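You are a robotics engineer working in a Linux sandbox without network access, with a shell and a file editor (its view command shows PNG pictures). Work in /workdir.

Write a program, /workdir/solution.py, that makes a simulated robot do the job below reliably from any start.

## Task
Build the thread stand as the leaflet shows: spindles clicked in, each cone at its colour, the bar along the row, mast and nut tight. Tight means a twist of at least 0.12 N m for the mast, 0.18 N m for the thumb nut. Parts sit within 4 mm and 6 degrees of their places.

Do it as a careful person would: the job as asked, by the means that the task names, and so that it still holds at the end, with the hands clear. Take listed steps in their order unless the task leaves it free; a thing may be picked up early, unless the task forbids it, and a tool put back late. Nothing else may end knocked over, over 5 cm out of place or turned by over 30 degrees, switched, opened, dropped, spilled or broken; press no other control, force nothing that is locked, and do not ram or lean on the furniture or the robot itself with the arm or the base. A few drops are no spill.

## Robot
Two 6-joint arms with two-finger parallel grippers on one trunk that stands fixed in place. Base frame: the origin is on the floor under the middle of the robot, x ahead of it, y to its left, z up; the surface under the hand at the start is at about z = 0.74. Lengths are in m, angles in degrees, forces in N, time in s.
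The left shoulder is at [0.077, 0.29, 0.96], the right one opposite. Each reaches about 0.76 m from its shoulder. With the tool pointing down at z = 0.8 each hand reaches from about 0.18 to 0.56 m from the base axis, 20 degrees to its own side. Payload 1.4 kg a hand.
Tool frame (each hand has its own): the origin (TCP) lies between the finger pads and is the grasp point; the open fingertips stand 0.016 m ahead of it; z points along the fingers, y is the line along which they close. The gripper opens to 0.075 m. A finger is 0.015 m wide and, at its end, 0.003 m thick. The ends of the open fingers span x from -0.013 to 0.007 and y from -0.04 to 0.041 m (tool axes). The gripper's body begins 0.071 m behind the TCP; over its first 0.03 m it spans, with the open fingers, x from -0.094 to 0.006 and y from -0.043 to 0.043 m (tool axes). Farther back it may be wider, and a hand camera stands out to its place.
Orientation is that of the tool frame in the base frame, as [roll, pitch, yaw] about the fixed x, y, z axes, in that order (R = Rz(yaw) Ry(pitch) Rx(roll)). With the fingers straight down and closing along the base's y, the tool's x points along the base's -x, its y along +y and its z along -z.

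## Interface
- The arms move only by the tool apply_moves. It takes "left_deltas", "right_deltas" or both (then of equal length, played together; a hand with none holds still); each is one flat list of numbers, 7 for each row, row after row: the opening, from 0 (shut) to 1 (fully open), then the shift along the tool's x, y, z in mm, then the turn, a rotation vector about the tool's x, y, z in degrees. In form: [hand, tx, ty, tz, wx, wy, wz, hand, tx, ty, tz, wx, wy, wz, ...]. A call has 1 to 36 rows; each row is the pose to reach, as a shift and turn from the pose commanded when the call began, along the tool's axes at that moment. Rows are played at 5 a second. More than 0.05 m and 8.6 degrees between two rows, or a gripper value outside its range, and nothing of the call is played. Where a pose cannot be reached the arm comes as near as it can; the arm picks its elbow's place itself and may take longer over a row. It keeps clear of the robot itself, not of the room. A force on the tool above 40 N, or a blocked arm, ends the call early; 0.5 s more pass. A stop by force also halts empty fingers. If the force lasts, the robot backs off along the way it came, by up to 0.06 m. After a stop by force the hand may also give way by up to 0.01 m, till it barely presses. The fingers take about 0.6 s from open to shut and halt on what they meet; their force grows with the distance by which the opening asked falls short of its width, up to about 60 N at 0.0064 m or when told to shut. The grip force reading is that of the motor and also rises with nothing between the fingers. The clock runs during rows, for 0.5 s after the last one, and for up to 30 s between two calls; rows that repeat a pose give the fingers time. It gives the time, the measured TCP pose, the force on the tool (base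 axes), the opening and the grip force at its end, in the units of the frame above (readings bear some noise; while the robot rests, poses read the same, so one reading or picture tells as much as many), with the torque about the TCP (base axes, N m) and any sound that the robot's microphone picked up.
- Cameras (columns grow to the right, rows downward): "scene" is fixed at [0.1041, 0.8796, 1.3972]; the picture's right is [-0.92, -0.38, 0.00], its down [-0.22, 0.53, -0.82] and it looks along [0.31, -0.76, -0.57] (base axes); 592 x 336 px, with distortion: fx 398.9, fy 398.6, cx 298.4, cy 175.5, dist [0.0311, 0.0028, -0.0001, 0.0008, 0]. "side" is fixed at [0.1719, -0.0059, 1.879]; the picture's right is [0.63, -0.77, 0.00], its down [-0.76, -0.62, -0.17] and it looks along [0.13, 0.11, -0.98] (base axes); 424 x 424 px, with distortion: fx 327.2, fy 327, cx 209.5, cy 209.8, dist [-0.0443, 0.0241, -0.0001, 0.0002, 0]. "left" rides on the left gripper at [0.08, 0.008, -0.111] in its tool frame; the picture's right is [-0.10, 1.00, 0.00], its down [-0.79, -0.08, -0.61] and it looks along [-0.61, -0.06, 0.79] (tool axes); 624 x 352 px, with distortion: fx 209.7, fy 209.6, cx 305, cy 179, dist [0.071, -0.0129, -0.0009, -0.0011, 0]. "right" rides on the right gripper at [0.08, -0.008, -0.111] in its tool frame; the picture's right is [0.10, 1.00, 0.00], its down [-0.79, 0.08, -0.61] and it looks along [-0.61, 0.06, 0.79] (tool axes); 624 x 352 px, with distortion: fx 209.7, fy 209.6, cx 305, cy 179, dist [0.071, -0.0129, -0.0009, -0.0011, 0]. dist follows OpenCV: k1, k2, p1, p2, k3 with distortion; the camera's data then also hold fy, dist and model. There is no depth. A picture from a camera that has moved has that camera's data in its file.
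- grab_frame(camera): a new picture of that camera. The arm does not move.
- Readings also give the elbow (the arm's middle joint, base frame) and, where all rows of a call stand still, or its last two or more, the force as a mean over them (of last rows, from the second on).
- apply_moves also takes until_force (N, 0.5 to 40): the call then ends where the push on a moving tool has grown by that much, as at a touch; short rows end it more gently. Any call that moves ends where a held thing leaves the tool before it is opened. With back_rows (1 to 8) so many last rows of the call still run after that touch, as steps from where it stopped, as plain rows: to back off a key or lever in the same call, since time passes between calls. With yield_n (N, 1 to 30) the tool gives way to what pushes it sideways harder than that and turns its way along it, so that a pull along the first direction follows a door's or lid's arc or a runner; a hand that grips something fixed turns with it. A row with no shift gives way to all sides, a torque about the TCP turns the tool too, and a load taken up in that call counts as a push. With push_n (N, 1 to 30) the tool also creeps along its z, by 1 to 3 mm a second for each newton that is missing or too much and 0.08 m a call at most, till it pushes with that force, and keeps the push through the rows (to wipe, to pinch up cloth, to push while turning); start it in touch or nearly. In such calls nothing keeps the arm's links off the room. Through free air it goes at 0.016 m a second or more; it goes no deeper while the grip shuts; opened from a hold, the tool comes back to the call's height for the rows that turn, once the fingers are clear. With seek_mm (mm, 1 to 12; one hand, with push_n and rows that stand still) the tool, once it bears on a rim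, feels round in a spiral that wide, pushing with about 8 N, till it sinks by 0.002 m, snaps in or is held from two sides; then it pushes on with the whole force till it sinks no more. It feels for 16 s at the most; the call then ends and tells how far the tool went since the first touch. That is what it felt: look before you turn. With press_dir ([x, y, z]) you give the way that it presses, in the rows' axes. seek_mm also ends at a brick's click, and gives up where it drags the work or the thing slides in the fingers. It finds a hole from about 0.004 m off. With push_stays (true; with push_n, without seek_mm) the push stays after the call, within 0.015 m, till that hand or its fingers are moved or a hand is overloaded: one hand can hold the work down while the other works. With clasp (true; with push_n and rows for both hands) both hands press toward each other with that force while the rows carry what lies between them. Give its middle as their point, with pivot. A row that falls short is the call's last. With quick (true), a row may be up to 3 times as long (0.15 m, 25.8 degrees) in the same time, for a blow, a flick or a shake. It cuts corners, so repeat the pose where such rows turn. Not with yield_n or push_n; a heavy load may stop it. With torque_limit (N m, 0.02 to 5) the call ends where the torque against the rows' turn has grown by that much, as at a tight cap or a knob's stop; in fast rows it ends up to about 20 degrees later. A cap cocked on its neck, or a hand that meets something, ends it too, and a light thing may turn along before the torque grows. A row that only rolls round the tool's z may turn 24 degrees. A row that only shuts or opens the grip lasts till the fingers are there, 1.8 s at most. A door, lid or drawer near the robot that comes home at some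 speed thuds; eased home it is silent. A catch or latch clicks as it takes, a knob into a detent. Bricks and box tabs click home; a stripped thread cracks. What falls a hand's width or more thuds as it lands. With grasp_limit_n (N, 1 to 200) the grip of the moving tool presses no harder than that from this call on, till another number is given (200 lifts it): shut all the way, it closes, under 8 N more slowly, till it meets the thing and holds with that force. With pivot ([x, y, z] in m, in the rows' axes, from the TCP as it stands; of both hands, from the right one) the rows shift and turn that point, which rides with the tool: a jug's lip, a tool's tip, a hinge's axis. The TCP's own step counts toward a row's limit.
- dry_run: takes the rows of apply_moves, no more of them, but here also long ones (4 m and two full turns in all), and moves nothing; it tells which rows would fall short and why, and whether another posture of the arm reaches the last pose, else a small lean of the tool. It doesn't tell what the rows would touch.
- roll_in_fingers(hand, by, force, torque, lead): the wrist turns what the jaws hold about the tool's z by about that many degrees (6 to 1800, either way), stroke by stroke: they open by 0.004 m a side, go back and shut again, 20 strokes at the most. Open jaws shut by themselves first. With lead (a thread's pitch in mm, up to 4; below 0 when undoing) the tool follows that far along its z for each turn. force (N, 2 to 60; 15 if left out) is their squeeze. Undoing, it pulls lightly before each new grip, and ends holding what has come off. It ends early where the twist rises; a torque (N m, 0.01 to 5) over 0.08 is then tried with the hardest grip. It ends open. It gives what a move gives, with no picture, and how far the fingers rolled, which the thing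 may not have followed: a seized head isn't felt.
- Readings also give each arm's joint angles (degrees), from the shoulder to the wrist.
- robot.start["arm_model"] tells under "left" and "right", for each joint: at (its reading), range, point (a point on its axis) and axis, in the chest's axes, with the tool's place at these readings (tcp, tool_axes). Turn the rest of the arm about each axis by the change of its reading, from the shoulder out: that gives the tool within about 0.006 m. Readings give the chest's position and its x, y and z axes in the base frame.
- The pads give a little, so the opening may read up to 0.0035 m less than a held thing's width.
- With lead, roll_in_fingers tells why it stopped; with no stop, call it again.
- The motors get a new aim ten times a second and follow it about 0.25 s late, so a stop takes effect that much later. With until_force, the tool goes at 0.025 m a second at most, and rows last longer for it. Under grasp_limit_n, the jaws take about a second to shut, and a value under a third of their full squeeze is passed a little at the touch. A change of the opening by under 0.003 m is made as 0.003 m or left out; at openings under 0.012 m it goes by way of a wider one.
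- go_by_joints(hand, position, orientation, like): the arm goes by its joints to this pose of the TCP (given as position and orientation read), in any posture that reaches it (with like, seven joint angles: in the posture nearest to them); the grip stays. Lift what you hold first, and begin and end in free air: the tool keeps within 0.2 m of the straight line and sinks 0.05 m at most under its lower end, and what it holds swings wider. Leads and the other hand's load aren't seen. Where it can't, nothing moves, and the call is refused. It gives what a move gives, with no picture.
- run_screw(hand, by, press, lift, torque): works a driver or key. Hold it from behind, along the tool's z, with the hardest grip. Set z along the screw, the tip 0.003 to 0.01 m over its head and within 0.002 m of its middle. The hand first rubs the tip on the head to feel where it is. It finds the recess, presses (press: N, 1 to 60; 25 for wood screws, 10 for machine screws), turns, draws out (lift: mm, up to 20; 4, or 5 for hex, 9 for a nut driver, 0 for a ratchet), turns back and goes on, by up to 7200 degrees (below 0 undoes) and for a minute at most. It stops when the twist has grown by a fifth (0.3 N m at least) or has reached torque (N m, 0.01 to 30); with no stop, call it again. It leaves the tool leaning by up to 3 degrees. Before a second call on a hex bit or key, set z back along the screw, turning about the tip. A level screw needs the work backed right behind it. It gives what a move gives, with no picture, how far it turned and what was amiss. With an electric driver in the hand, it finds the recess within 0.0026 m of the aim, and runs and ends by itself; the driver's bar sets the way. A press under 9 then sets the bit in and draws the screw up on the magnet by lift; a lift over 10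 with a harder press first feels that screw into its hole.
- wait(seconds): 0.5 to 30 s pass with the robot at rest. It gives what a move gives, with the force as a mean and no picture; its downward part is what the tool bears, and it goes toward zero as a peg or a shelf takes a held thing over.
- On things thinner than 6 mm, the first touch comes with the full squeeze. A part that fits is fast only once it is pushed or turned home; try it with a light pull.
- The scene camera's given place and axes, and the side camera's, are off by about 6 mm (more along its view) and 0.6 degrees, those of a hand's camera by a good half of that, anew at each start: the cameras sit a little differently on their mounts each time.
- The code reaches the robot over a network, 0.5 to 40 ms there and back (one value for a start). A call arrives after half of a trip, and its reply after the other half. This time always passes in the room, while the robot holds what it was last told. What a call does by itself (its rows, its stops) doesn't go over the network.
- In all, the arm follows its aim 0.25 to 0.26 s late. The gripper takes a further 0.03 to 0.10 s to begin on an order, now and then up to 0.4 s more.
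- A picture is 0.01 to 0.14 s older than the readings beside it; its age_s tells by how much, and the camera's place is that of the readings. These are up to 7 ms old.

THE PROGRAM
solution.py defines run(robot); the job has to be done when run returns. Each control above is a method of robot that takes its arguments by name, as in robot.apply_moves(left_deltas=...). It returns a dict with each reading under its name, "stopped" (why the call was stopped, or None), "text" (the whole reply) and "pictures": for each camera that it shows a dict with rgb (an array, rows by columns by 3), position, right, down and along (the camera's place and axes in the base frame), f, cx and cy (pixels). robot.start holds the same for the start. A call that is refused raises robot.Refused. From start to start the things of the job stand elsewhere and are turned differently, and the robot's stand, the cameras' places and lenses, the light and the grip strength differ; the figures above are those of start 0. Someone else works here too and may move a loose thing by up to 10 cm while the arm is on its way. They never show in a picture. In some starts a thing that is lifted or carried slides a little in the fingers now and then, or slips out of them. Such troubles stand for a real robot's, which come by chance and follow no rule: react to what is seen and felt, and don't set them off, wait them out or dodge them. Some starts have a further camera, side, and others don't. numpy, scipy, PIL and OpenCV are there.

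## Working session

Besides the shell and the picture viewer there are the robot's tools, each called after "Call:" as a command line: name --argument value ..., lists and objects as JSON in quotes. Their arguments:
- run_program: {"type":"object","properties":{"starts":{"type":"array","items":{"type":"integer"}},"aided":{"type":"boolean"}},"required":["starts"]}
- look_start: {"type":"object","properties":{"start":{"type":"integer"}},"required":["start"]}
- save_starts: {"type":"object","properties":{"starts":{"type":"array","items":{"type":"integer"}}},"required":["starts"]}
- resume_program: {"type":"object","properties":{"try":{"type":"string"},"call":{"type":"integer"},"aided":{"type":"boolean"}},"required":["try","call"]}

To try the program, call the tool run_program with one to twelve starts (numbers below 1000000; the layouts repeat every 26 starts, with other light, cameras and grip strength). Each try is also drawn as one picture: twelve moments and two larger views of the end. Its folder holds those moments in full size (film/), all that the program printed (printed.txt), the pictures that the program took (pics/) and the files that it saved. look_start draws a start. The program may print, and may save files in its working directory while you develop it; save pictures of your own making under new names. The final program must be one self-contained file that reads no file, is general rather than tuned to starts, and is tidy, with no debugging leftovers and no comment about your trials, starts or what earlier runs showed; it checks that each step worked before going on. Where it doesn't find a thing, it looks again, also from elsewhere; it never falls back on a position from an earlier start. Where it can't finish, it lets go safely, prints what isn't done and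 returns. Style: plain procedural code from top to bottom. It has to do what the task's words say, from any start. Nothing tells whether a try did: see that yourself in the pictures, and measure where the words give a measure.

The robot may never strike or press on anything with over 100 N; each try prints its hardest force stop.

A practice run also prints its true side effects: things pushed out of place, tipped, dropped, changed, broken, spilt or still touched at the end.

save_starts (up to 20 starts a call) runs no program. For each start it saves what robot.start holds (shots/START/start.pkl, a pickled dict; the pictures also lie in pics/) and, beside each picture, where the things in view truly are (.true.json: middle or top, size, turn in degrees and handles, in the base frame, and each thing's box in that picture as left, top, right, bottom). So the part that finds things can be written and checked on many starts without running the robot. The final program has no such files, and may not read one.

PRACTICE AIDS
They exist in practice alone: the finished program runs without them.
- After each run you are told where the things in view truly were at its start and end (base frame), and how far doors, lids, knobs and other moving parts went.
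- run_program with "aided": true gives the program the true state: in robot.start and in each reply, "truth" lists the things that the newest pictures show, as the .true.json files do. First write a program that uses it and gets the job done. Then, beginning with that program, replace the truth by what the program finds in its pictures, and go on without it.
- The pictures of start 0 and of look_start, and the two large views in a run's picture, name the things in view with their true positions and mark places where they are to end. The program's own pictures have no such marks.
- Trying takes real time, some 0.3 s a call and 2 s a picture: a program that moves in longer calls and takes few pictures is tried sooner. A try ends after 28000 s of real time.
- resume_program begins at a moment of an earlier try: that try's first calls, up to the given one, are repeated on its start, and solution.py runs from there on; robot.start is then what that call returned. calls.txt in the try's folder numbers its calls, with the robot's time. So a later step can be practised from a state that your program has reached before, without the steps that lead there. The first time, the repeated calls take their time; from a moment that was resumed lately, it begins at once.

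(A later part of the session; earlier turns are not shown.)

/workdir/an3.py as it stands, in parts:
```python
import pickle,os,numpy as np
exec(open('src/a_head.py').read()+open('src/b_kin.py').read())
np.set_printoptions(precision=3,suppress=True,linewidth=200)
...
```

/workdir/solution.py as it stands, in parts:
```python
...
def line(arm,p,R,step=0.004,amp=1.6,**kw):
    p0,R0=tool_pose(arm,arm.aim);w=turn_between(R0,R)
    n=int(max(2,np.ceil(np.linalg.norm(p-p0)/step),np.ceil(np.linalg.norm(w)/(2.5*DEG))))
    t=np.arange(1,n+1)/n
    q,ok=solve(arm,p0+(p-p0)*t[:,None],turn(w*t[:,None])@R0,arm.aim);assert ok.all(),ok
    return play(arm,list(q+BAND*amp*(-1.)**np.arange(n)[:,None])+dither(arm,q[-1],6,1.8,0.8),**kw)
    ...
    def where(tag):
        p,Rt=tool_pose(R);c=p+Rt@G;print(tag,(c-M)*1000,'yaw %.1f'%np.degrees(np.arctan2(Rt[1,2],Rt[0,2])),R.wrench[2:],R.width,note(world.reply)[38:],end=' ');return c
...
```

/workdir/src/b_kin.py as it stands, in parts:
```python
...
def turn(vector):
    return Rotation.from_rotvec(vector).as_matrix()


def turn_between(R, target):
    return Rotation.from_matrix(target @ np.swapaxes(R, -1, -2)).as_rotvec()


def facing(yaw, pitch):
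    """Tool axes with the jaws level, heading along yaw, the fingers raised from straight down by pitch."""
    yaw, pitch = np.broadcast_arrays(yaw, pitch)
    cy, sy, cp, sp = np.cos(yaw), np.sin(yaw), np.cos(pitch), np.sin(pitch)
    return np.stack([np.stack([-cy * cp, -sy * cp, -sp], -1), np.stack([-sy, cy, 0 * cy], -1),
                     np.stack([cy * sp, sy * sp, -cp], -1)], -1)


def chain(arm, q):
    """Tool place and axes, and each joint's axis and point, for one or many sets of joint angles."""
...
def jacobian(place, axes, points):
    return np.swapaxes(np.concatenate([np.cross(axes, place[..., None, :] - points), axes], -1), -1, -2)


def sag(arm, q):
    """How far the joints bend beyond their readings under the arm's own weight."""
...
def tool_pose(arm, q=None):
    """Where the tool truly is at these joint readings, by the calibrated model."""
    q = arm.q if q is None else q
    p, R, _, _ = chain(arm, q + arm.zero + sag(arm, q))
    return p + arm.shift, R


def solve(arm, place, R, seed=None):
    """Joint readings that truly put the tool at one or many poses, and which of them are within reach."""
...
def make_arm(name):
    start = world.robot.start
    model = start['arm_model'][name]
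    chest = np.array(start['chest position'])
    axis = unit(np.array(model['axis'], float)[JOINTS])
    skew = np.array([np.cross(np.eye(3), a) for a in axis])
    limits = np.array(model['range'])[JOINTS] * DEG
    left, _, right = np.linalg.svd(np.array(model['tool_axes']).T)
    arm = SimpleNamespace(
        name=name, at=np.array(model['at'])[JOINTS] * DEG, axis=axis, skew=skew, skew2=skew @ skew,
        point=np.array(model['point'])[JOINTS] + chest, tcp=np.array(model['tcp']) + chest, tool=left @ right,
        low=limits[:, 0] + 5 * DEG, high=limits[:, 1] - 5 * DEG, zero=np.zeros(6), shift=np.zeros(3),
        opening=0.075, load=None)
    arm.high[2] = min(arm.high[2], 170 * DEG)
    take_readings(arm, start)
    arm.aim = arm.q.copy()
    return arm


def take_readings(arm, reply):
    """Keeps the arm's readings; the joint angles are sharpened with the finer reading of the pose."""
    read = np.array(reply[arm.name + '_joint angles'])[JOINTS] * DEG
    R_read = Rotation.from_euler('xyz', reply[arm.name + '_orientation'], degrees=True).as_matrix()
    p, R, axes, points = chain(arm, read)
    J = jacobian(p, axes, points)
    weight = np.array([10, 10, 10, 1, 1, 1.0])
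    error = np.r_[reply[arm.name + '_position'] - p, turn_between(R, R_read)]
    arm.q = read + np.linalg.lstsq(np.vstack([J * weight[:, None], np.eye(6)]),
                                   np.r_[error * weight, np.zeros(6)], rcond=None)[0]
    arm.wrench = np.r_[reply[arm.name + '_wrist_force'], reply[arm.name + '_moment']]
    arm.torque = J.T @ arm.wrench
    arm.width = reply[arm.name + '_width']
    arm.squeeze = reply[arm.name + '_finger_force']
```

```bash
cd /workdir; mkdir -p old; cp -r src old/src0; python - <<'E'
s=open('src/b_kin.py').read()
s=s.replace("""        opening=0.075, load=None)
""","""        lag=np.zeros((2, 6)), opening=WIDEST, load=None, stance=None)
""")
s=s.replace("""    arm.squeeze = reply[arm.name + '_finger_force']
""","""    if arm.stance is None or np.abs(arm.q - arm.stance.q).max() > 0.03 * DEG or arm.width != arm.stance.width:
        arm.stance = SimpleNamespace(arm=arm, q=arm.q, width=arm.width, play=np.zeros(6))
""")
s=s.replace("""    arm.torque = J.T @ arm.wrench
""","")
open('src/b_kin.py','w').write(s)
E
cat > src/a_head.py <<'E'
"""Builds the thread stand: mast, spindles, dishes, adapters, cones, guide bar and thumb nut.

The hand cameras survey the table and calibrate both arms on the base plate. Each part is then
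found by its outline, gripped, measured in the fingers, steered to its seat by sight and checked.
Lengths are in m and angles in rad, except in the tables of shapes, which are in mm.
"""
from types import SimpleNamespace

import cv2
import numpy as np
from scipy.optimize import linear_sum_assignment
from scipy.sparse.csgraph import dijkstra
from scipy.spatial import ConvexHull, cKDTree
from scipy.spatial.transform import Rotation

MM = 0.001
DEG = np.pi / 180
TABLE = 0.74
WIDEST = 0.075
UP = np.array([0.0, 0.0, 1.0])

world = SimpleNamespace()


class Setback(Exception):
    """A step did not go as planned."""
E
cat > src/c_motion.py <<'E'


# ---------------------------------------------------------------- motion

FRICTION = np.array([0.55, 0.45, 1.12, 1.45, 1.05, 0.95]) * DEG
FRICTION_PER_SAG = np.array([0, 1.23, 0, 0, 0, 0])
BIAS = np.array([0, -0.2, -0.17, 0, 0, 0]) * DEG
STIFFNESS = np.array([80, 80, 80, 18, 18, 18.0])


def note(reply):
    for arm in world.arms:
        take_readings(arm, reply)
    world.heard += [sound for sound in ('snap', 'click', 'thud') if sound in reply['text'].partition('heard')[2]]
    world.clock = reply['clock']  # DEV
    dev_reply(reply)  # DEV


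def resync(arm):
    """Makes the commanded pose the measured one."""
    p, R, _, _ = chain(arm, arm.q)
    aim = arm.q.copy()
    try:
        note(world.robot.go_by_joints(
            hand=arm.name, position=p.tolist(), like=np.insert(aim / DEG, 2, 0).tolist(),
            orientation=Rotation.from_matrix(R).as_euler('xyz', degrees=True).tolist()))
        arm.aim = aim
    except world.robot.Refused as refusal:
        print(f'the {arm.name} arm keeps its aim: {refusal}')


def play(arm, commands, **limits):
    """Sends joint commands as rows of tool moves, with the fingers at arm.opening."""
    commands = np.vstack([arm.aim, commands])
    p, R, _, _ = chain(arm, commands)
    counts = np.maximum(np.linalg.norm(np.diff(p, axis=0), axis=1) / 0.046,
                        np.linalg.norm(turn_between(R[:-1], R[1:]), axis=1) / (8.2 * DEG)).astype(int) + 1
    commands = np.vstack([np.linspace(a, b, n + 1)[1:] for a, b, n in zip(commands, commands[1:], counts)])
    for part in np.array_split(commands, (len(commands) + 35) // 36):
        p0, R0, _, _ = chain(arm, arm.aim)
        p, R, _, _ = chain(arm, part)
        rows = np.c_[np.full(len(part), np.clip(arm.opening / WIDEST, 0, 1)), (p - p0) @ R0 / MM,
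                     Rotation.from_matrix(R0.T @ R).as_rotvec(degrees=True)]
        reply = world.robot.apply_moves(**{arm.name + '_deltas': rows.ravel().tolist()}, **limits)
        note(reply)
        arm.aim = part[-1]
        if reply['stopped'] or 'out of reach' in reply['text']:
            arm.aim = arm.q.copy() if reply['stopped'] else arm.aim
            resync(arm)
            raise Setback(reply['stopped'] or f'the {arm.name} arm fell short')


def leads(arm, q):
    """How far the command has to be from each joint to move it down, and to move it up."""
    friction = FRICTION + FRICTION_PER_SAG * np.abs(sag(arm, q))
    return BIAS - friction + arm.lag[0], BIAS + friction + arm.lag[1]


def at_ease(arm, q):
    """The command under which the arm rests at q without pressing on anything."""
    return q + np.mean(leads(arm, q), axis=0)


def yield_under(arm, q, force):
    """How far the joints' springs have to be wound for the tool to exert this force."""
    p, _, axes, points = chain(arm, q)
    return force @ jacobian(p, axes, points)[..., :3, :] / STIFFNESS


def glide(arm, path, force=np.zeros(3), free=True, hold=2):
    """Follows a joint path with the command leading by each joint's friction, which free moves keep learning."""
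    path = np.atleast_2d(path)
    steps = np.diff(np.vstack([arm.q, path]), axis=0)
    moving = np.abs(steps).sum(0) > 0.05 * DEG
    down, up = leads(arm, path)
    wound = yield_under(arm, path, force)
    commands = path + wound + np.where(moving, np.where(steps > 0, up, down), (down + up) / 2)
    play(arm, [commands[0] - steps[0], *commands] + [commands[-1]] * hold + [at_ease(arm, path[-1]) + wound[-1]])
    if free:
        joints = np.flatnonzero(moving)
        arm.lag[(steps[-1, joints] > 0).astype(int), joints] += 0.3 * (path[-1] - arm.q)[joints]
        arm.lag = np.clip(arm.lag, -0.8 * DEG, 0.8 * DEG)


def follow(arm, place, R, **how):
    """Takes the tool through a row of nearby poses."""
    path, ok = solve(arm, place, R, arm.q)
    if not ok.all():
        raise Setback(f'the way is beyond the reach of the {arm.name} arm')
    glide(arm, path, **how)


def slide(arm, place, R, step=6 * MM, **how):
    """Moves the tool along a straight line."""
    p0, R0 = tool_pose(arm)
    swing = turn_between(R0, R)
    count = int(max(np.linalg.norm(place - p0), 0.1 * np.linalg.norm(swing)) / step) + 1
    share = np.linspace(0, 1, count + 1)[1:, None]
    follow(arm, p0 + (place - p0) * share, turn(swing * share) @ R0, **how)


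def settle_at(arm, place, R, tolerance=1.2 * MM, step=6 * MM):
    """Slides to a pose in free air, and again while the readings are off."""
    for _ in range(4):
        slide(arm, place, R, step)
        if np.linalg.norm(tool_pose(arm)[0] - place) < tolerance:
            break


def nudge(arm, change):
    """Moves single joints by a little while friction holds the others."""
    goal = arm.q + change
    extra = np.zeros(6)
    for _ in range(4):
        before = arm.q
        rest = np.where((change != 0) & (np.abs(goal - before) > 0.1 * DEG), goal - before, 0)
        if not rest.any():
            break
        down, up = leads(arm, before)
        resting = at_ease(arm, before + rest)
        play(arm, [resting + np.sign(rest) * ((up - down) / 2 + extra)] * 4 + [resting])
        extra += np.where(np.abs(arm.q - before) < 0.4 * np.abs(rest), 0.2 * DEG, 0)


def set_fingers(arm, opening, force=200):
    arm.opening = opening
    play(arm, [at_ease(arm, arm.q)] * (4 if force == 200 else 8), grasp_limit_n=force)


def move_through(arm, postures):
    """Goes from posture to posture, easing in and out of each."""
    path = []
    for a, b in zip([arm.q] + postures, postures):
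        p, R, _, _ = chain(arm, np.linspace(a, b, 9))
        count = int(max(np.linalg.norm(np.diff(p, axis=0), axis=1).sum() / 0.028,
                        np.linalg.norm(turn_between(R[:-1], R[1:]), axis=1).sum() / (5 * DEG),
                        np.abs(b - a).max() / (5 * DEG))) + 2
        share = np.linspace(0, 1, count + 1)[1:, None]
        path.append(a + (b - a) * (share - 0.08 * np.sin(2 * np.pi * share)))
    glide(arm, np.vstack(path))
E
cat > src/d_room.py <<'E'


# ---------------------------------------------------------------- the things and the room they take

SEATS = np.array([[-140, 5.2, 0], [-56, 5.2, 0], [56, 5.2, 0], [140, 5.2, 0]]) * MM
MIDDLE = np.array([0, 5.2, 0]) * MM
COLOURS = ['yellow', 'orange', 'teal', 'purple']


def solid(corners):
    corners = np.array(corners, float) * MM
    planes = np.unique(ConvexHull(corners).equations.round(7), axis=0)
    return SimpleNamespace(planes=planes, low=corners.min(0), high=corners.max(0))


def drum(r0, r1, z0, z1, x=0, y=0):
    return solid([(x + r * np.cos(a), y + r * np.sin(a), z)
                  for r, z in ((r0, z0), (r1, z1)) for a in np.arange(12) * 30 * DEG])


def block(x0, x1, y0, y1, z0, z1):
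    return solid([(x, y, z) for x in (x0, x1) for y in (y0, y1) for z in (z0, z1)])


def finger(side, levels):
    return solid([(x, side * y, z) for z, back, thickness in levels for x in (6, back) for y in (0, thickness)])


def beads(a, b, radius, count):
    return np.c_[np.linspace(a, b, count), np.full(count, radius)] * MM


SOLIDS = {
    'base': [block(-180, 180, -50, 50, 0, 13)] + [drum(12, 12, 13, 28.5, x, 5.2) for x in (-140, -56, 0, 56, 140)],
    'rack': [block(-115, 115, -30, 30, 0, 22)],
    'rest': [block(-101, 101, -20, 20, 0, 12)],
    'spindle': [drum(3.5, 3.5, 0, 99), drum(7, 7, 12, 15)],
    'mast': [drum(4, 4, 0, 12), drum(9, 9, 12, 15), drum(6, 6, 15, 185), drum(10.5, 10.5, 185, 211),
             drum(3, 3, 211, 230)],
    'dish': [drum(33, 33, 0, 4), drum(10, 10, 4, 15)],
    'adapter': [drum(18, 15, 0, 42)],
    'cone': [drum(30.5, 25, 8, 103), drum(18, 14.3, 0, 113)],
    'bar': [block(-158, 158, -9, 9, 0, 8)],
    'nut': [drum(6, 6, 0, 4), drum(12.2, 12.2, 4, 14)],
    'zone': [block(0, 600, -900, 900, 0, 250), block(-250, 0, -900, 900, 0, 125)],
    'trunk': [block(-100, 160, -420, 420, 100, 185), block(-60, 60, -60, 60, 0, 1200),
              drum(55, 55, 185, 260, 60, 300), drum(55, 55, 185, 260, 60, -300)],
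    'palm': [block(-96, 7, -43, 43, -86, -56), drum(29, 29, -240, -86, -44), block(-44, 106, -16, 16, -140, -112)],
    **{name: [finger(side, [(16, -6, 3), (-20, -41, 15)]), finger(side, [(-20, -41, 15), (-58, -96, 29)])]
       for name, side in (('finger+', 1), ('finger-', -1))}}
LOAD_BEADS = {
    'spindle': beads((0, 0, 6), (0, 0, 95), 7, 9),
    'mast': beads((0, 0, 9), (0, 0, 222), 10, 15),
    'dish': np.vstack([beads((x, -y, 4), (x, y, 4), 9, 4) for x, y in ((-22, 13), (-8, 24), (8, 24), (22, 13))]),
    'adapter': beads((0, 0, 12), (0, 0, 30), 20, 2),
    'cone': beads((0, 0, 22), (0, 0, 88), 33, 4),
    'bar': beads((-152, 0, 4), (152, 0, 4), 11, 21),
    'nut': beads((0, 0, 7), (0, 0, 7), 13, 1)}
FINGER_BEADS = np.vstack([beads((6 - r, r, z), (back + r, r, z), r, count) for z, back, r, count in (
    (14, -7, 2, 3), (9, -12, 2.5, 3), (2, -18, 3.5, 3), (-6, -26, 5, 3), (-15, -36, 6.5, 3), (-25, -48, 9, 3),
    (-36, -63, 12, 3), (-50, -88, 14.5, 4))])
HAND_BEADS = np.vstack([beads((-81, y, -71), (-8, y, -71), 16, 5) for y in (-28, 0, 28)] + [
    beads((-83, -25, -96), (-83, 25, -96), 16, 3), beads((-44, 0, -105), (-44, 0, -200), 33, 5),
    beads((0, 0, -124), (70, 0, -124), 13, 5), beads((90, 0, -124), (90, 0, -124), 22, 1)])


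def make_thing(kind, place, R=np.eye(3), parent=None, colour=None):
    """A thing has its pose in its parent's axes: those of the room, of another thing or of an arm's tool."""
    return SimpleNamespace(kind=kind, colour=colour, parent=parent, place=np.array(place, float), R=R,
                           pivot=np.zeros(3), slack=np.zeros(6), bias=np.zeros(1), done=False)


def lever(point, axes):
    """The twists of shifts along these axes and of turns about them through a point."""
    return np.block([[axes, np.cross(point, axes.T).T], [np.zeros((3, 3)), axes]])


def frame(thing, stances=None):
    """A thing's place and axes in the room, and for each adjustable vector the twists by which it moves the thing."""
    if thing is None:
        return np.zeros(3), np.eye(3), []
    if hasattr(thing, 'stance'):
        stance = stances[thing.name] if stances else thing.stance
        p, R, axes, points = chain(thing, stance.q + stance.play + thing.zero + sag(thing, stance.q))
        joints = np.vstack([np.cross(points + thing.shift, axes).T, axes.T])
        return p + thing.shift, R, [(stance.play, joints), (thing.zero, joints), (thing.shift, np.eye(6, 3))]
    p, R, levers = frame(thing.parent, stances)
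    pivot = p + R @ (thing.place + thing.R @ thing.pivot)
    R = R @ thing.R
    turned = R @ turn(thing.slack[3:])
    return pivot + R @ thing.slack[:3] - turned @ thing.pivot, turned, levers + [(thing.slack, lever(pivot, R))]


def place_of(thing):
    return frame(thing)[0]


def yaw_of(R):
    return np.arctan2(R[1, 0] - R[0, 1], R[0, 0] + R[1, 1])


def put(thing, place, R, parent=None):
    """Sets a thing's pose, given in the room's axes, and what carries it from now on."""
    p0, R0, _ = frame(parent)
    thing.parent, thing.place, thing.R = parent, R0.T @ (place - p0), R0.T @ R
    thing.slack[:] = 0


def things_of(kind):
    return [thing for thing in world.things if thing.kind == kind]


def other_arm(arm):
    return world.arms[arm is world.arms[0]]


def arm_beads(arm, q, width, load=None):
    """Spheres that cover the hand, its load and the arm, the upper arm last: centres (n, m, 3) and radii (m)."""
    p, R, _, points = chain(arm, q + arm.zero + sag(arm, q))
    p, points = p + arm.shift, points + arm.shift
    jaw = FINGER_BEADS + [0, width / 2, 0, 0]
    local = [jaw, jaw * [1, -1, 1, 1], HAND_BEADS]
    if load is not None:
        (p_load, R_load, _), (p_tool, R_tool, _) = frame(load), frame(arm)
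        own = LOAD_BEADS[load.kind]
        local.append(np.c_[(own[:, :3] @ R_load.T + p_load - p_tool) @ R_tool, own[:, 3]])
    local = np.vstack(local)
    centres, radii = [p[:, None] + local[:, :3] @ np.swapaxes(R, 1, 2)], [local[:, 3]]
    wrist = p + R @ [-0.044, 0, -0.166]
    for a, b, radius, count in ((wrist, wrist + 1.6 * (points[:, 4] - wrist), 0.036, 3),
                                (points[:, 4], points[:, 3], 0.042, 3), (points[:, 3], points[:, 2], 0.045, 7),
                                (points[:, 2], points[:, 1], 0.045, 6)):
        centres.append(np.linspace(a, b, count, axis=1))
        radii.append(np.full(count, radius))
    return np.concatenate(centres, 1), np.concatenate(radii)


def gaps_to(thing, centres, radii):
    """How far each sphere is from a thing, up to 0.05 m."""
    p, R, _ = frame(thing)
    gaps = np.full(centres.shape[:-1], 0.05)
    radii = np.broadcast_to(radii, gaps.shape)
    solids = SOLIDS[thing.kind]
    low, high = np.min([s.low for s in solids], 0), np.max([s.high for s in solids], 0)
    middle, half = p + R @ (low + high) / 2, np.abs(R) @ (high - low) / 2 + 0.04
    near = np.abs(centres[..., 2] - middle[2]) < half[2] + radii
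    near[near] = (np.abs(centres[near] - middle) < half + radii[near][:, None]).all(1)
    local = (centres[near] - p) @ R
    gaps[near] = np.min([(local @ s.planes[:, :3].T + s.planes[:, 3]).max(1) for s in solids], 0) - radii[near]
    return gaps


def clearance(arm, q, width, load=None, ignore=(), mind_other=True):
    """The smallest gap between the arm and anything else, for each of these postures."""
    centres, radii = arm_beads(arm, q, width, load)
    upper = centres[:, -6:]
    gaps = np.full(centres.shape[:2], 0.05)
    if mind_other:
        other = other_arm(arm)
        theirs, their_radii = arm_beads(other, other.q[None], other.width, other.load)
        distance, index = cKDTree(theirs[0]).query(centres, distance_upper_bound=0.17)
        gaps = np.minimum(gaps, distance - np.append(their_radii, 0)[index] - radii - 0.025)
    gaps, centres, radii = np.minimum(gaps[:, :-6], gaps[:, -6:].min(1, keepdims=True)), centres[:, :-6], radii[:-6]
    gaps = np.minimum(gaps, centres[..., 2] - radii - TABLE)
    gaps = np.minimum(gaps, gaps_to(world.trunk, centres, radii + 0.02))
    for thing in world.things:
        if thing is not arm.load and not any(thing is skipped for skipped in ignore):
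            gaps = np.minimum(gaps, gaps_to(thing, centres, radii))
    camera = centres[:, 2 * len(FINGER_BEADS) + len(HAND_BEADS) - 1, None]
    return np.minimum(gaps.min(1), np.linalg.norm(upper - camera, axis=2).min(1) - 0.08)


def bearing(arm, place):
    """The heading from the arm's foot to a place."""
    return np.arctan2(place[..., 1] - arm.point[0, 1], place[..., 0] - arm.point[0, 0])


def wrist_is_safe(q):
    return np.abs(q[..., 4] - 90 * DEG) < 70 * DEG


def find_route(arm, goal, width, margin):
    """The shortest chain of postures to the goal that keeps a margin, checked lazily on a random roadmap."""
    ends = np.array([arm.q, goal])
    p, R = tool_pose(arm, ends)
    draw = world.random.uniform
    count = 160
    heading = draw(bearing(arm, p).min() - 0.4, bearing(arm, p).max() + 0.4, count)
    spots = arm.point[0] + np.c_[np.cos(heading), np.sin(heading), np.zeros(count)] * draw(0.22, 0.58, (count, 1))
    spots[:, 2] = draw(0.9, 1.17, count)
    axes = facing(heading + draw(-0.9, 0.9, count), draw(0.1, 1.0, count))
    side = np.arange(count // 2) % 2
    spots[:len(side)] = p[side] + draw([-0.06, -0.06, 0], [0.06, 0.06, 0.16], (len(side), 3))
    axes[:len(side)] = turn(draw(-0.25, 0.25, (len(side), 3))) @ R[side]
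    nodes, ok = solve(arm, spots, axes)
    nodes = nodes[ok & wrist_is_safe(nodes)]
    nodes = np.vstack([ends, nodes[clearance(arm, nodes, width, arm.load) > margin]])
    lengths = np.linalg.norm((nodes[:, None] - nodes) * [0.5, 0.5, 0.35, 0.22, 0.22, 0.15], axis=2)
    costs = lengths + 0.08
    end_gaps = clearance(arm, ends, width, arm.load)
    proven = set()
    for _ in range(250):
        total, before = dijkstra(costs, indices=0, return_predecessors=True)
        if not np.isfinite(total[1]):
            break
        route = [1]
        while route[0] != 0:
            route.insert(0, before[route[0]])
        for a, b in zip(route, route[1:]):
            if (a, b) not in proven:
                path = np.linspace(nodes[a], nodes[b], int(lengths[a, b] / 0.008) + 3)
                away = np.linalg.norm(tool_pose(arm, path)[0][:, None] - p, axis=2)
                needed = np.minimum(margin, (end_gaps - 2 * MM + 0.15 * away).min(1))
                if (clearance(arm, path, width, arm.load) < needed).any():
                    costs[a, b] = costs[b, a] = 0
                    break
                proven.add((a, b))
        else:
            return list(nodes[route[1:]])
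    return None


def travel(arm, goal, opening=None):
    """Goes to a posture round everything that is known."""
    arm.opening = arm.opening if opening is None else opening
    for margin in (0.028, 0.02, 0.013, 0.008):
        route = find_route(arm, goal, max(arm.width, arm.opening), margin)
        if route:
            return move_through(arm, route)
    raise Setback(f'the {arm.name} arm finds no free way')


def park(arm):
    """Takes the arm up and out to its own side."""
    side = np.sign(arm.point[0, 1])
    goal, _ = solve(arm, np.array([0.2, 0.58 * side, 1.09]), facing(60 * DEG * side, 25 * DEG))
    if np.abs(goal - arm.q).max() > 5 * DEG:
        travel(arm, goal)
        resync(arm)
E
cat > src/x_dev.py <<'E'


import pickle, time, traceback
np.set_printoptions(precision=2, suppress=True, linewidth=190)
LOG = []


def keep(tag, **d):
    LOG.append((tag, d))


def flush():
    pickle.dump(LOG, open('log.pkl', 'wb'))


def dev_reply(r):
    world.calls = getattr(world, 'calls', 0) + 1
    t = ' | '.join(l for l in r['text'].split('\n') if not l.startswith(('left_', 'right_', 'chest', 'clock')) and 'joints allow' not in l)
    if r['stopped'] or 'reach' in t or 'heard' in t:
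        print('   !!', world.calls, r['clock'], t[:260])
    if r.get('truth'):
        world.truth = r['truth']


def say(*a):
    print('%4d %6.1f' % (getattr(world, 'calls', 0), getattr(world, 'clock', 0)), *a)
E
cat > t_survey.py <<'E'


HIGH_VIEWS = [((0.16, 0.36, 1.15), (0.42, 0.18)), ((0.28, 0.52, 1.14), (0.46, 0.22)), ((0.33, 0.26, 1.15), (0.62, 0.28)),
              ((0.36, 0.24, 1.15), (0.42, -0.02)), ((0.19, 0.10, 1.15), (0.42, 0.02)), ((0.29, 0.10, 1.15), (0.42, 0.40))]


def viewing_pose(eye, target):
    sight = target - eye
    R = facing(np.arctan2(sight[..., 1], sight[..., 0]), np.arctan2(np.hypot(sight[..., 0], sight[..., 1]), -sight[..., 2]) - 19 * DEG)
    return eye - R @ np.array([0.08, 0, -0.111]), R


def main(robot):
    world.robot, world.heard, world.random = robot, [], np.random.default_rng(0)
    world.arms = make_arm('left'), make_arm('right')
    world.trunk = make_thing('trunk', [0, 0, TABLE])
    world.things = [make_thing('zone', [0.40, 0, TABLE])]
    keep('start', start={k: v for k, v in robot.start.items()})
    for arm in world.arms:
        p, R = tool_pose(arm)
        slide(arm, np.r_[p[:2], p[2] + 0.03], facing(0, 8 * DEG), step=0.015)
        slide(arm, np.r_[p[:2], 1.05], facing(0, 25 * DEG), step=0.015)
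    for arm in sorted(world.arms, key=lambda a: -abs(tool_pose(a)[0][1])):
        park(arm)
    for arm in world.arms:
        side = np.array([1, np.sign(arm.point[0, 1]), 1])
        for eye, target in HIGH_VIEWS:
            q, ok = solve(arm, *viewing_pose(np.array(eye) * side + [0, 0.03, 0], np.r_[target, TABLE] * side + [0, 0.03, 0]))
            if not ok: say('skip', eye); continue
            travel(arm, q)
            f = robot.grab_frame(camera=arm.name); world.calls += 1
            say(arm.name, (arm.q - q) / DEG)
            keep('view', cam=arm.name, pic=f['pictures'][arm.name], q={a.name: a.q for a in world.arms}, w={a.name: a.width for a in world.arms}, truth=f.get('truth'))
        park(arm)


def run(robot):
    try: main(robot)
    finally: flush()
E
cat src/a_head.py src/b_kin.py src/c_motion.py src/d_room.py src/x_dev.py t_survey.py > solution.py
cat > fake.py <<'E'
"kinematic stand-in for offline planning tests"
import pickle,numpy as np
from scipy.spatial.transform import Rotation
def install(S,s):
    class Fake:
        class Refused(Exception):pass
        start=pickle.load(open(f'/workdir/shots/{s}/start.pkl','rb'))
        def grab_frame(self,camera): return {'pictures':{camera:None}}
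    def play(arm,commands,**k):
        commands=np.array(commands);S.world.clock=getattr(S.world,'clock',0)+len(commands)*0.2+0.5;S.world.calls=getattr(S.world,'calls',0)+1
        arm.aim=commands[-1];arm.q=arm.aim-np.mean(S.leads(arm,arm.aim),0);arm.width=arm.opening if arm.load is None else arm.width
        arm.stance=S.SimpleNamespace(arm=arm,q=arm.q,width=arm.width,play=np.zeros(6))
    S.play=play;S.resync=lambda arm:None
    return Fake()
E
export OMP_NUM_THREADS=1 OPENBLAS_NUM_THREADS=1; cat > t1.py <<'E'
import solution as S,fake,time,sys
S.say=lambda *a:print(*a) if a[0]=='skip' else None
for s in range(26):
    t=time.time();S.world.clock=0
    try:S.main(fake.install(S,s))
    except S.Setback as e:print(s,e)
    print(s,round(time.time()-t,1),round(S.world.clock),end=' | ')
E
python t1.py
```

```text
skip (0.16, 0.36, 1.15)
skip (0.28, 0.52, 1.14)
skip (0.33, 0.26, 1.15)
skip (0.36, 0.24, 1.15)
skip (0.19, 0.1, 1.15)
skip (0.29, 0.1, 1.15)
skip (0.16, 0.36, 1.15)
skip (0.28, 0.52, 1.14)
skip (0.33, 0.26, 1.15)
skip (0.36, 0.24, 1.15)
skip (0.19, 0.1, 1.15)
skip (0.29, 0.1, 1.15)
0 0.2 18 | skip (0.16, 0.36, 1.15)
skip (0.28, 0.52, 1.14)
skip (0.33, 0.26, 1.15)
skip (0.36, 0.24, 1.15)
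skip (0.19, 0.1, 1.15)
skip (0.29, 0.1, 1.15)
skip (0.16, 0.36, 1.15)
skip (0.28, 0.52, 1.14)
skip (0.33, 0.26, 1.15)
skip (0.36, 0.24, 1.15)
skip (0.19, 0.1, 1.15)
skip (0.29, 0.1, 1.15)
1 0.2 17 | 2 the way is beyond the reach of the right arm
2 0.0 4 | skip (0.16, 0.36, 1.15)
skip (0.28, 0.52, 1.14)
skip (0.33, 0.26, 1.15)
skip (0.36, 0.24, 1.15)
skip (0.19, 0.1, 1.15)
skip (0.29, 0.1, 1.15)
skip (0.16, 0.36, 1.15)
skip (0.28, 0.52, 1.14)
skip (0.33, 0.26, 1.15)
skip (0.36, 0.24, 1.15)
skip (0.19, 0.1, 1.15)
skip (0.29, 0.1, 1.15)
3 0.2 20 | skip (0.16, 0.36, 1.15)
skip (0.28, 0.52, 1.14)
skip (0.33, 0.26, 1.15)
skip (0.36, 0.24, 1.15)
skip (0.19, 0.1, 1.15)
skip (0.29, 0.1, 1.15)
skip (0.16, 0.36, 1.15)
skip (0.28, 0.52, 1.14)
skip (0.33, 0.26, 1.15)
skip (0.36, 0.24, 1.15)
skip (0.19, 0.1, 1.15)
skip (0.29, 0.1, 1.15)
4 0.2 17 | 5 the way is beyond the reach of the left arm
5 0.0 0 | skip (0.16, 0.36, 1.15)
skip (0.28, 0.52, 1.14)
skip (0.33, 0.26, 1.15)
skip (0.36, 0.24, 1.15)
skip (0.19, 0.1, 1.15)
skip (0.29, 0.1, 1.15)
skip (0.16, 0.36, 1.15)
skip (0.28, 0.52, 1.14)
skip (0.33, 0.26, 1.15)
skip (0.36, 0.24, 1.15)
skip (0.19, 0.1, 1.15)
skip (0.29, 0.1, 1.15)
6 0.2 18 | skip (0.16, 0.36, 1.15)
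skip (0.28, 0.52, 1.14)
skip (0.33, 0.26, 1.15)
skip (0.36, 0.24, 1.15)
skip (0.19, 0.1, 1.15)
skip (0.29, 0.1, 1.15)
skip (0.16, 0.36, 1.15)
skip (0.28, 0.52, 1.14)
skip (0.33, 0.26, 1.15)
skip (0.36, 0.24, 1.15)
skip (0.19, 0.1, 1.15)
skip (0.29, 0.1, 1.15)
7 0.2 16 | skip (0.16, 0.36, 1.15)
skip (0.28, 0.52, 1.14)
skip (0.33, 0.26, 1.15)
skip (0.36, 0.24, 1.15)
skip (0.19, 0.1, 1.15)
skip (0.29, 0.1, 1.15)
skip (0.16, 0.36, 1.15)
skip (0.28, 0.52, 1.14)
skip (0.33, 0.26, 1.15)
skip (0.36, 0.24, 1.15)
skip (0.19, 0.1, 1.15)
skip (0.29, 0.1, 1.15)
8 0.2 18 | skip (0.16, 0.36, 1.15)
skip (0.28, 0.52, 1.14)
skip (0.33, 0.26, 1.15)
skip (0.36, 0.24, 1.15)
skip (0.19, 0.1, 1.15)
skip (0.29, 0.1, 1.15)
skip (0.16, 0.36, 1.15)
skip (0.28, 0.52, 1.14)
skip (0.33, 0.26, 1.15)
skip (0.36, 0.24, 1.15)
skip (0.19, 0.1, 1.15)
skip (0.29, 0.1, 1.15)
9 0.2 19 | skip (0.16, 0.36, 1.15)
skip (0.28, 0.52, 1.14)
skip (0.33, 0.26, 1.15)
skip (0.36, 0.24, 1.15)
skip (0.19, 0.1, 1.15)
skip (0.29, 0.1, 1.15)
skip (0.16, 0.36, 1.15)
skip (0.28, 0.52, 1.14)
skip (0.33, 0.26, 1.15)
skip (0.36, 0.24, 1.15)
skip (0.19, 0.1, 1.15)
skip (0.29, 0.1, 1.15)
10 0.2 18 | skip (0.16, 0.36, 1.15)
skip (0.28, 0.52, 1.14)
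skip (0.33, 0.26, 1.15)
skip (0.36, 0.24, 1.15)
skip (0.19, 0.1, 1.15)
skip (0.29, 0.1, 1.15)
skip (0.16, 0.36, 1.15)
skip (0.28, 0.52, 1.14)
skip (0.33, 0.26, 1.15)
skip (0.36, 0.24, 1.15)
skip (0.19, 0.1, 1.15)
skip (0.29, 0.1, 1.15)
11 0.2 18 | 12 the way is beyond the reach of the right arm
12 0.0 4 | skip (0.16, 0.36, 1.15)
skip (0.28, 0.52, 1.14)
skip (0.33, 0.26, 1.15)
skip (0.36, 0.24, 1.15)
skip (0.19, 0.1, 1.15)
skip (0.29, 0.1, 1.15)
skip (0.16, 0.36, 1.15)
skip (0.28, 0.52, 1.14)
skip (0.33, 0.26, 1.15)
skip (0.36, 0.24, 1.15)
skip (0.19, 0.1, 1.15)
skip (0.29, 0.1, 1.15)
13 0.2 18 | skip (0.16, 0.36, 1.15)
skip (0.28, 0.52, 1.14)
skip (0.33, 0.26, 1.15)
skip (0.36, 0.24, 1.15)
skip (0.19, 0.1, 1.15)
skip (0.29, 0.1, 1.15)
skip (0.16, 0.36, 1.15)
skip (0.28, 0.52, 1.14)
skip (0.33, 0.26, 1.15)
skip (0.36, 0.24, 1.15)
skip (0.19, 0.1, 1.15)
skip (0.29, 0.1, 1.15)
14 0.2 18 | skip (0.16, 0.36, 1.15)
skip (0.28, 0.52, 1.14)
skip (0.33, 0.26, 1.15)
skip (0.36, 0.24, 1.15)
skip (0.19, 0.1, 1.15)
skip (0.29, 0.1, 1.15)
skip (0.16, 0.36, 1.15)
skip (0.28, 0.52, 1.14)
skip (0.33, 0.26, 1.15)
skip (0.36, 0.24, 1.15)
skip (0.19, 0.1, 1.15)
skip (0.29, 0.1, 1.15)
15 0.2 19 | skip (0.16, 0.36, 1.15)
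skip (0.28, 0.52, 1.14)
skip (0.33, 0.26, 1.15)
skip (0.36, 0.24, 1.15)
skip (0.19, 0.1, 1.15)
skip (0.29, 0.1, 1.15)
skip (0.16, 0.36, 1.15)
skip (0.28, 0.52, 1.14)
skip (0.33, 0.26, 1.15)
skip (0.36, 0.24, 1.15)
skip (0.19, 0.1, 1.15)
skip (0.29, 0.1, 1.15)
16 0.2 18 | skip (0.16, 0.36, 1.15)
skip (0.28, 0.52, 1.14)
skip (0.33, 0.26, 1.15)
skip (0.36, 0.24, 1.15)
skip (0.19, 0.1, 1.15)
skip (0.29, 0.1, 1.15)
skip (0.16, 0.36, 1.15)
skip (0.28, 0.52, 1.14)
skip (0.33, 0.26, 1.15)
skip (0.36, 0.24, 1.15)
skip (0.19, 0.1, 1.15)
skip (0.29, 0.1, 1.15)
17 0.2 18 | 18 the way is beyond the reach of the right arm
18 0.0 4 | skip (0.16, 0.36, 1.15)
skip (0.28, 0.52, 1.14)
skip (0.33, 0.26, 1.15)
skip (0.36, 0.24, 1.15)
skip (0.19, 0.1, 1.15)
skip (0.29, 0.1, 1.15)
skip (0.16, 0.36, 1.15)
skip (0.28, 0.52, 1.14)
skip (0.33, 0.26, 1.15)
skip (0.36, 0.24, 1.15)
skip (0.19, 0.1, 1.15)
skip (0.29, 0.1, 1.15)
19 0.2 17 | 20 the way is beyond the reach of the left arm
20 0.0 0 | skip (0.16, 0.36, 1.15)
skip (0.28, 0.52, 1.14)
skip (0.33, 0.26, 1.15)
skip (0.36, 0.24, 1.15)
skip (0.19, 0.1, 1.15)
skip (0.29, 0.1, 1.15)
skip (0.16, 0.36, 1.15)
skip (0.28, 0.52, 1.14)
skip (0.33, 0.26, 1.15)
skip (0.36, 0.24, 1.15)
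skip (0.19, 0.1, 1.15)
skip (0.29, 0.1, 1.15)
21 0.2 17 | skip (0.16, 0.36, 1.15)
skip (0.28, 0.52, 1.14)
skip (0.33, 0.26, 1.15)
skip (0.36, 0.24, 1.15)
skip (0.19, 0.1, 1.15)
skip (0.29, 0.1, 1.15)
skip (0.16, 0.36, 1.15)
skip (0.28, 0.52, 1.14)
skip (0.33, 0.26, 1.15)
skip (0.36, 0.24, 1.15)
skip (0.19, 0.1, 1.15)
skip (0.29, 0.1, 1.15)
22 0.2 18 | skip (0.16, 0.36, 1.15)
skip (0.28, 0.52, 1.14)
skip (0.33, 0.26, 1.15)
skip (0.36, 0.24, 1.15)
skip (0.19, 0.1, 1.15)
skip (0.29, 0.1, 1.15)
skip (0.16, 0.36, 1.15)
skip (0.28, 0.52, 1.14)
skip (0.33, 0.26, 1.15)
skip (0.36, 0.24, 1.15)
skip (0.19, 0.1, 1.15)
skip (0.29, 0.1, 1.15)
23 0.2 17 | skip (0.16, 0.36, 1.15)
skip (0.28, 0.52, 1.14)
skip (0.33, 0.26, 1.15)
skip (0.36, 0.24, 1.15)
skip (0.19, 0.1, 1.15)
skip (0.29, 0.1, 1.15)
skip (0.16, 0.36, 1.15)
skip (0.28, 0.52, 1.14)
skip (0.33, 0.26, 1.15)
skip (0.36, 0.24, 1.15)
skip (0.19, 0.1, 1.15)
skip (0.29, 0.1, 1.15)
24 0.2 18 | skip (0.16, 0.36, 1.15)
skip (0.28, 0.52, 1.14)
skip (0.33, 0.26, 1.15)
skip (0.36, 0.24, 1.15)
skip (0.19, 0.1, 1.15)
skip (0.29, 0.1, 1.15)
skip (0.16, 0.36, 1.15)
skip (0.28, 0.52, 1.14)
skip (0.33, 0.26, 1.15)
skip (0.36, 0.24, 1.15)
skip (0.19, 0.1, 1.15)
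skip (0.29, 0.1, 1.15)
25 0.2 17 | 
```

```bash
cd /workdir; export OMP_NUM_THREADS=1 OPENBLAS_NUM_THREADS=1; python - <<'E'
import solution as S,fake,numpy as np
S.world.robot=fake.install(S,1);a=S.make_arm('right');D=S.DEG
rs=np.arange(0.2,0.66,0.05);print('r',rs)
for pit in(0,10,15,20,25,30,35,40,50):
    zs=np.arange(0.8,1.35,0.01);row=[]
    for r in rs:
        q,ok=S.solve(a,np.c_[0*zs+0.06+r,0*zs-0.3,zs],S.facing(0,pit*D));row.append(zs[ok].max() if ok.any() else 0)
    print(pit,np.array(row))
E
```

```text
r [0.2  0.25 0.3  0.35 0.4  0.45 0.5  0.55 0.6  0.65]
0 [1.01 1.01 1.   0.98 0.94 0.89 0.   0.   0.   0.  ]
10 [1.04 1.05 1.05 1.03 1.01 0.97 0.89 0.   0.   0.  ]
15 [1.06 1.07 1.07 1.06 1.04 1.   0.94 0.   0.   0.  ]
20 [1.08 1.09 1.09 1.09 1.07 1.04 0.98 0.88 0.   0.  ]
25 [1.1  1.11 1.12 1.11 1.1  1.07 1.02 0.94 0.   0.  ]
30 [1.12 1.14 1.14 1.14 1.12 1.1  1.05 0.98 0.86 0.  ]
35 [1.14 1.16 1.17 1.16 1.15 1.13 1.08 1.02 0.93 0.  ]
40 [1.17 1.19 1.19 1.19 1.18 1.15 1.11 1.06 0.98 0.83]
50 [1.22 1.24 1.24 1.24 1.23 1.2  1.17 1.12 1.06 0.97]
```

```bash
cd /workdir; export OMP_NUM_THREADS=1 OPENBLAS_NUM_THREADS=1; cat > t_survey.py <<'E'


HIGH_VIEWS = [(0.30, 0.54, 1.06, 5, 27), (0.28, 0.28, 0.98, 70, 18), (0.30, 0.30, 1.04, 0, 14), (0.42, 0.24, 1.06, 0, 25),
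              (0.32, 0.36, 0.99, -65, 20), (0.33, 0.12, 1.04, -20, 16), (0.30, 0.0, 1.06, -75, 27)]


def main(robot):
    world.robot, world.heard, world.random = robot, [], np.random.default_rng(0)
    world.arms = make_arm('left'), make_arm('right')
    world.trunk = make_thing('trunk', [0, 0, TABLE])
    world.things = [make_thing('zone', [0.40, 0, TABLE])]
    keep('start', start={k: v for k, v in robot.start.items()})
    for arm in sorted(world.arms, key=lambda a: -abs(tool_pose(a)[0][1])):
        park(arm)
    for arm in world.arms:
        side = np.sign(arm.point[0, 1])
        for x, y, z, yaw, pitch in HIGH_VIEWS:
            q, ok = solve(arm, np.array([x, y * side, z]), facing(yaw * side * DEG, pitch * DEG))
            if not ok: say('skip', x, y); continue
            travel(arm, q)
            f = robot.grab_frame(camera=arm.name); world.calls += 1
            say(arm.name, (arm.q - q) / DEG)
            keep('view', cam=arm.name, pic=f['pictures'][arm.name], q={a.name: a.q for a in world.arms}, w={a.name: a.width for a in world.arms}, truth=f.get('truth'))
        park(arm)


def run(robot):
    try: main(robot)
    finally: flush()
E
cat src/a_head.py src/b_kin.py src/c_motion.py src/d_room.py src/x_dev.py t_survey.py > solution.py; python t1.py | cut -c1-900 | head -12
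```

```text
0 1.7 94 | 1 1.5 92 | 2 1.1 91 | 3 0.9 94 | 4 1.2 94 | 5 1.3 91 | 6 1.4 93 | 7 1.4 92 | 8 1.0 93 | 9 0.9 94 | 10 0.9 92 | 11 0.9 92 | 12 0.9 92 | 13 0.9 94 | 14 1.0 94 | 15 0.9 94 | 16 0.9 92 | 17 0.9 92 | 18 0.9 91 | 19 0.9 91 | 20 0.9 91 | 21 0.9 91 | 22 1.0 94 | 23 0.9 90 | 24 1.1 92 | 25 0.9 92 | 
```

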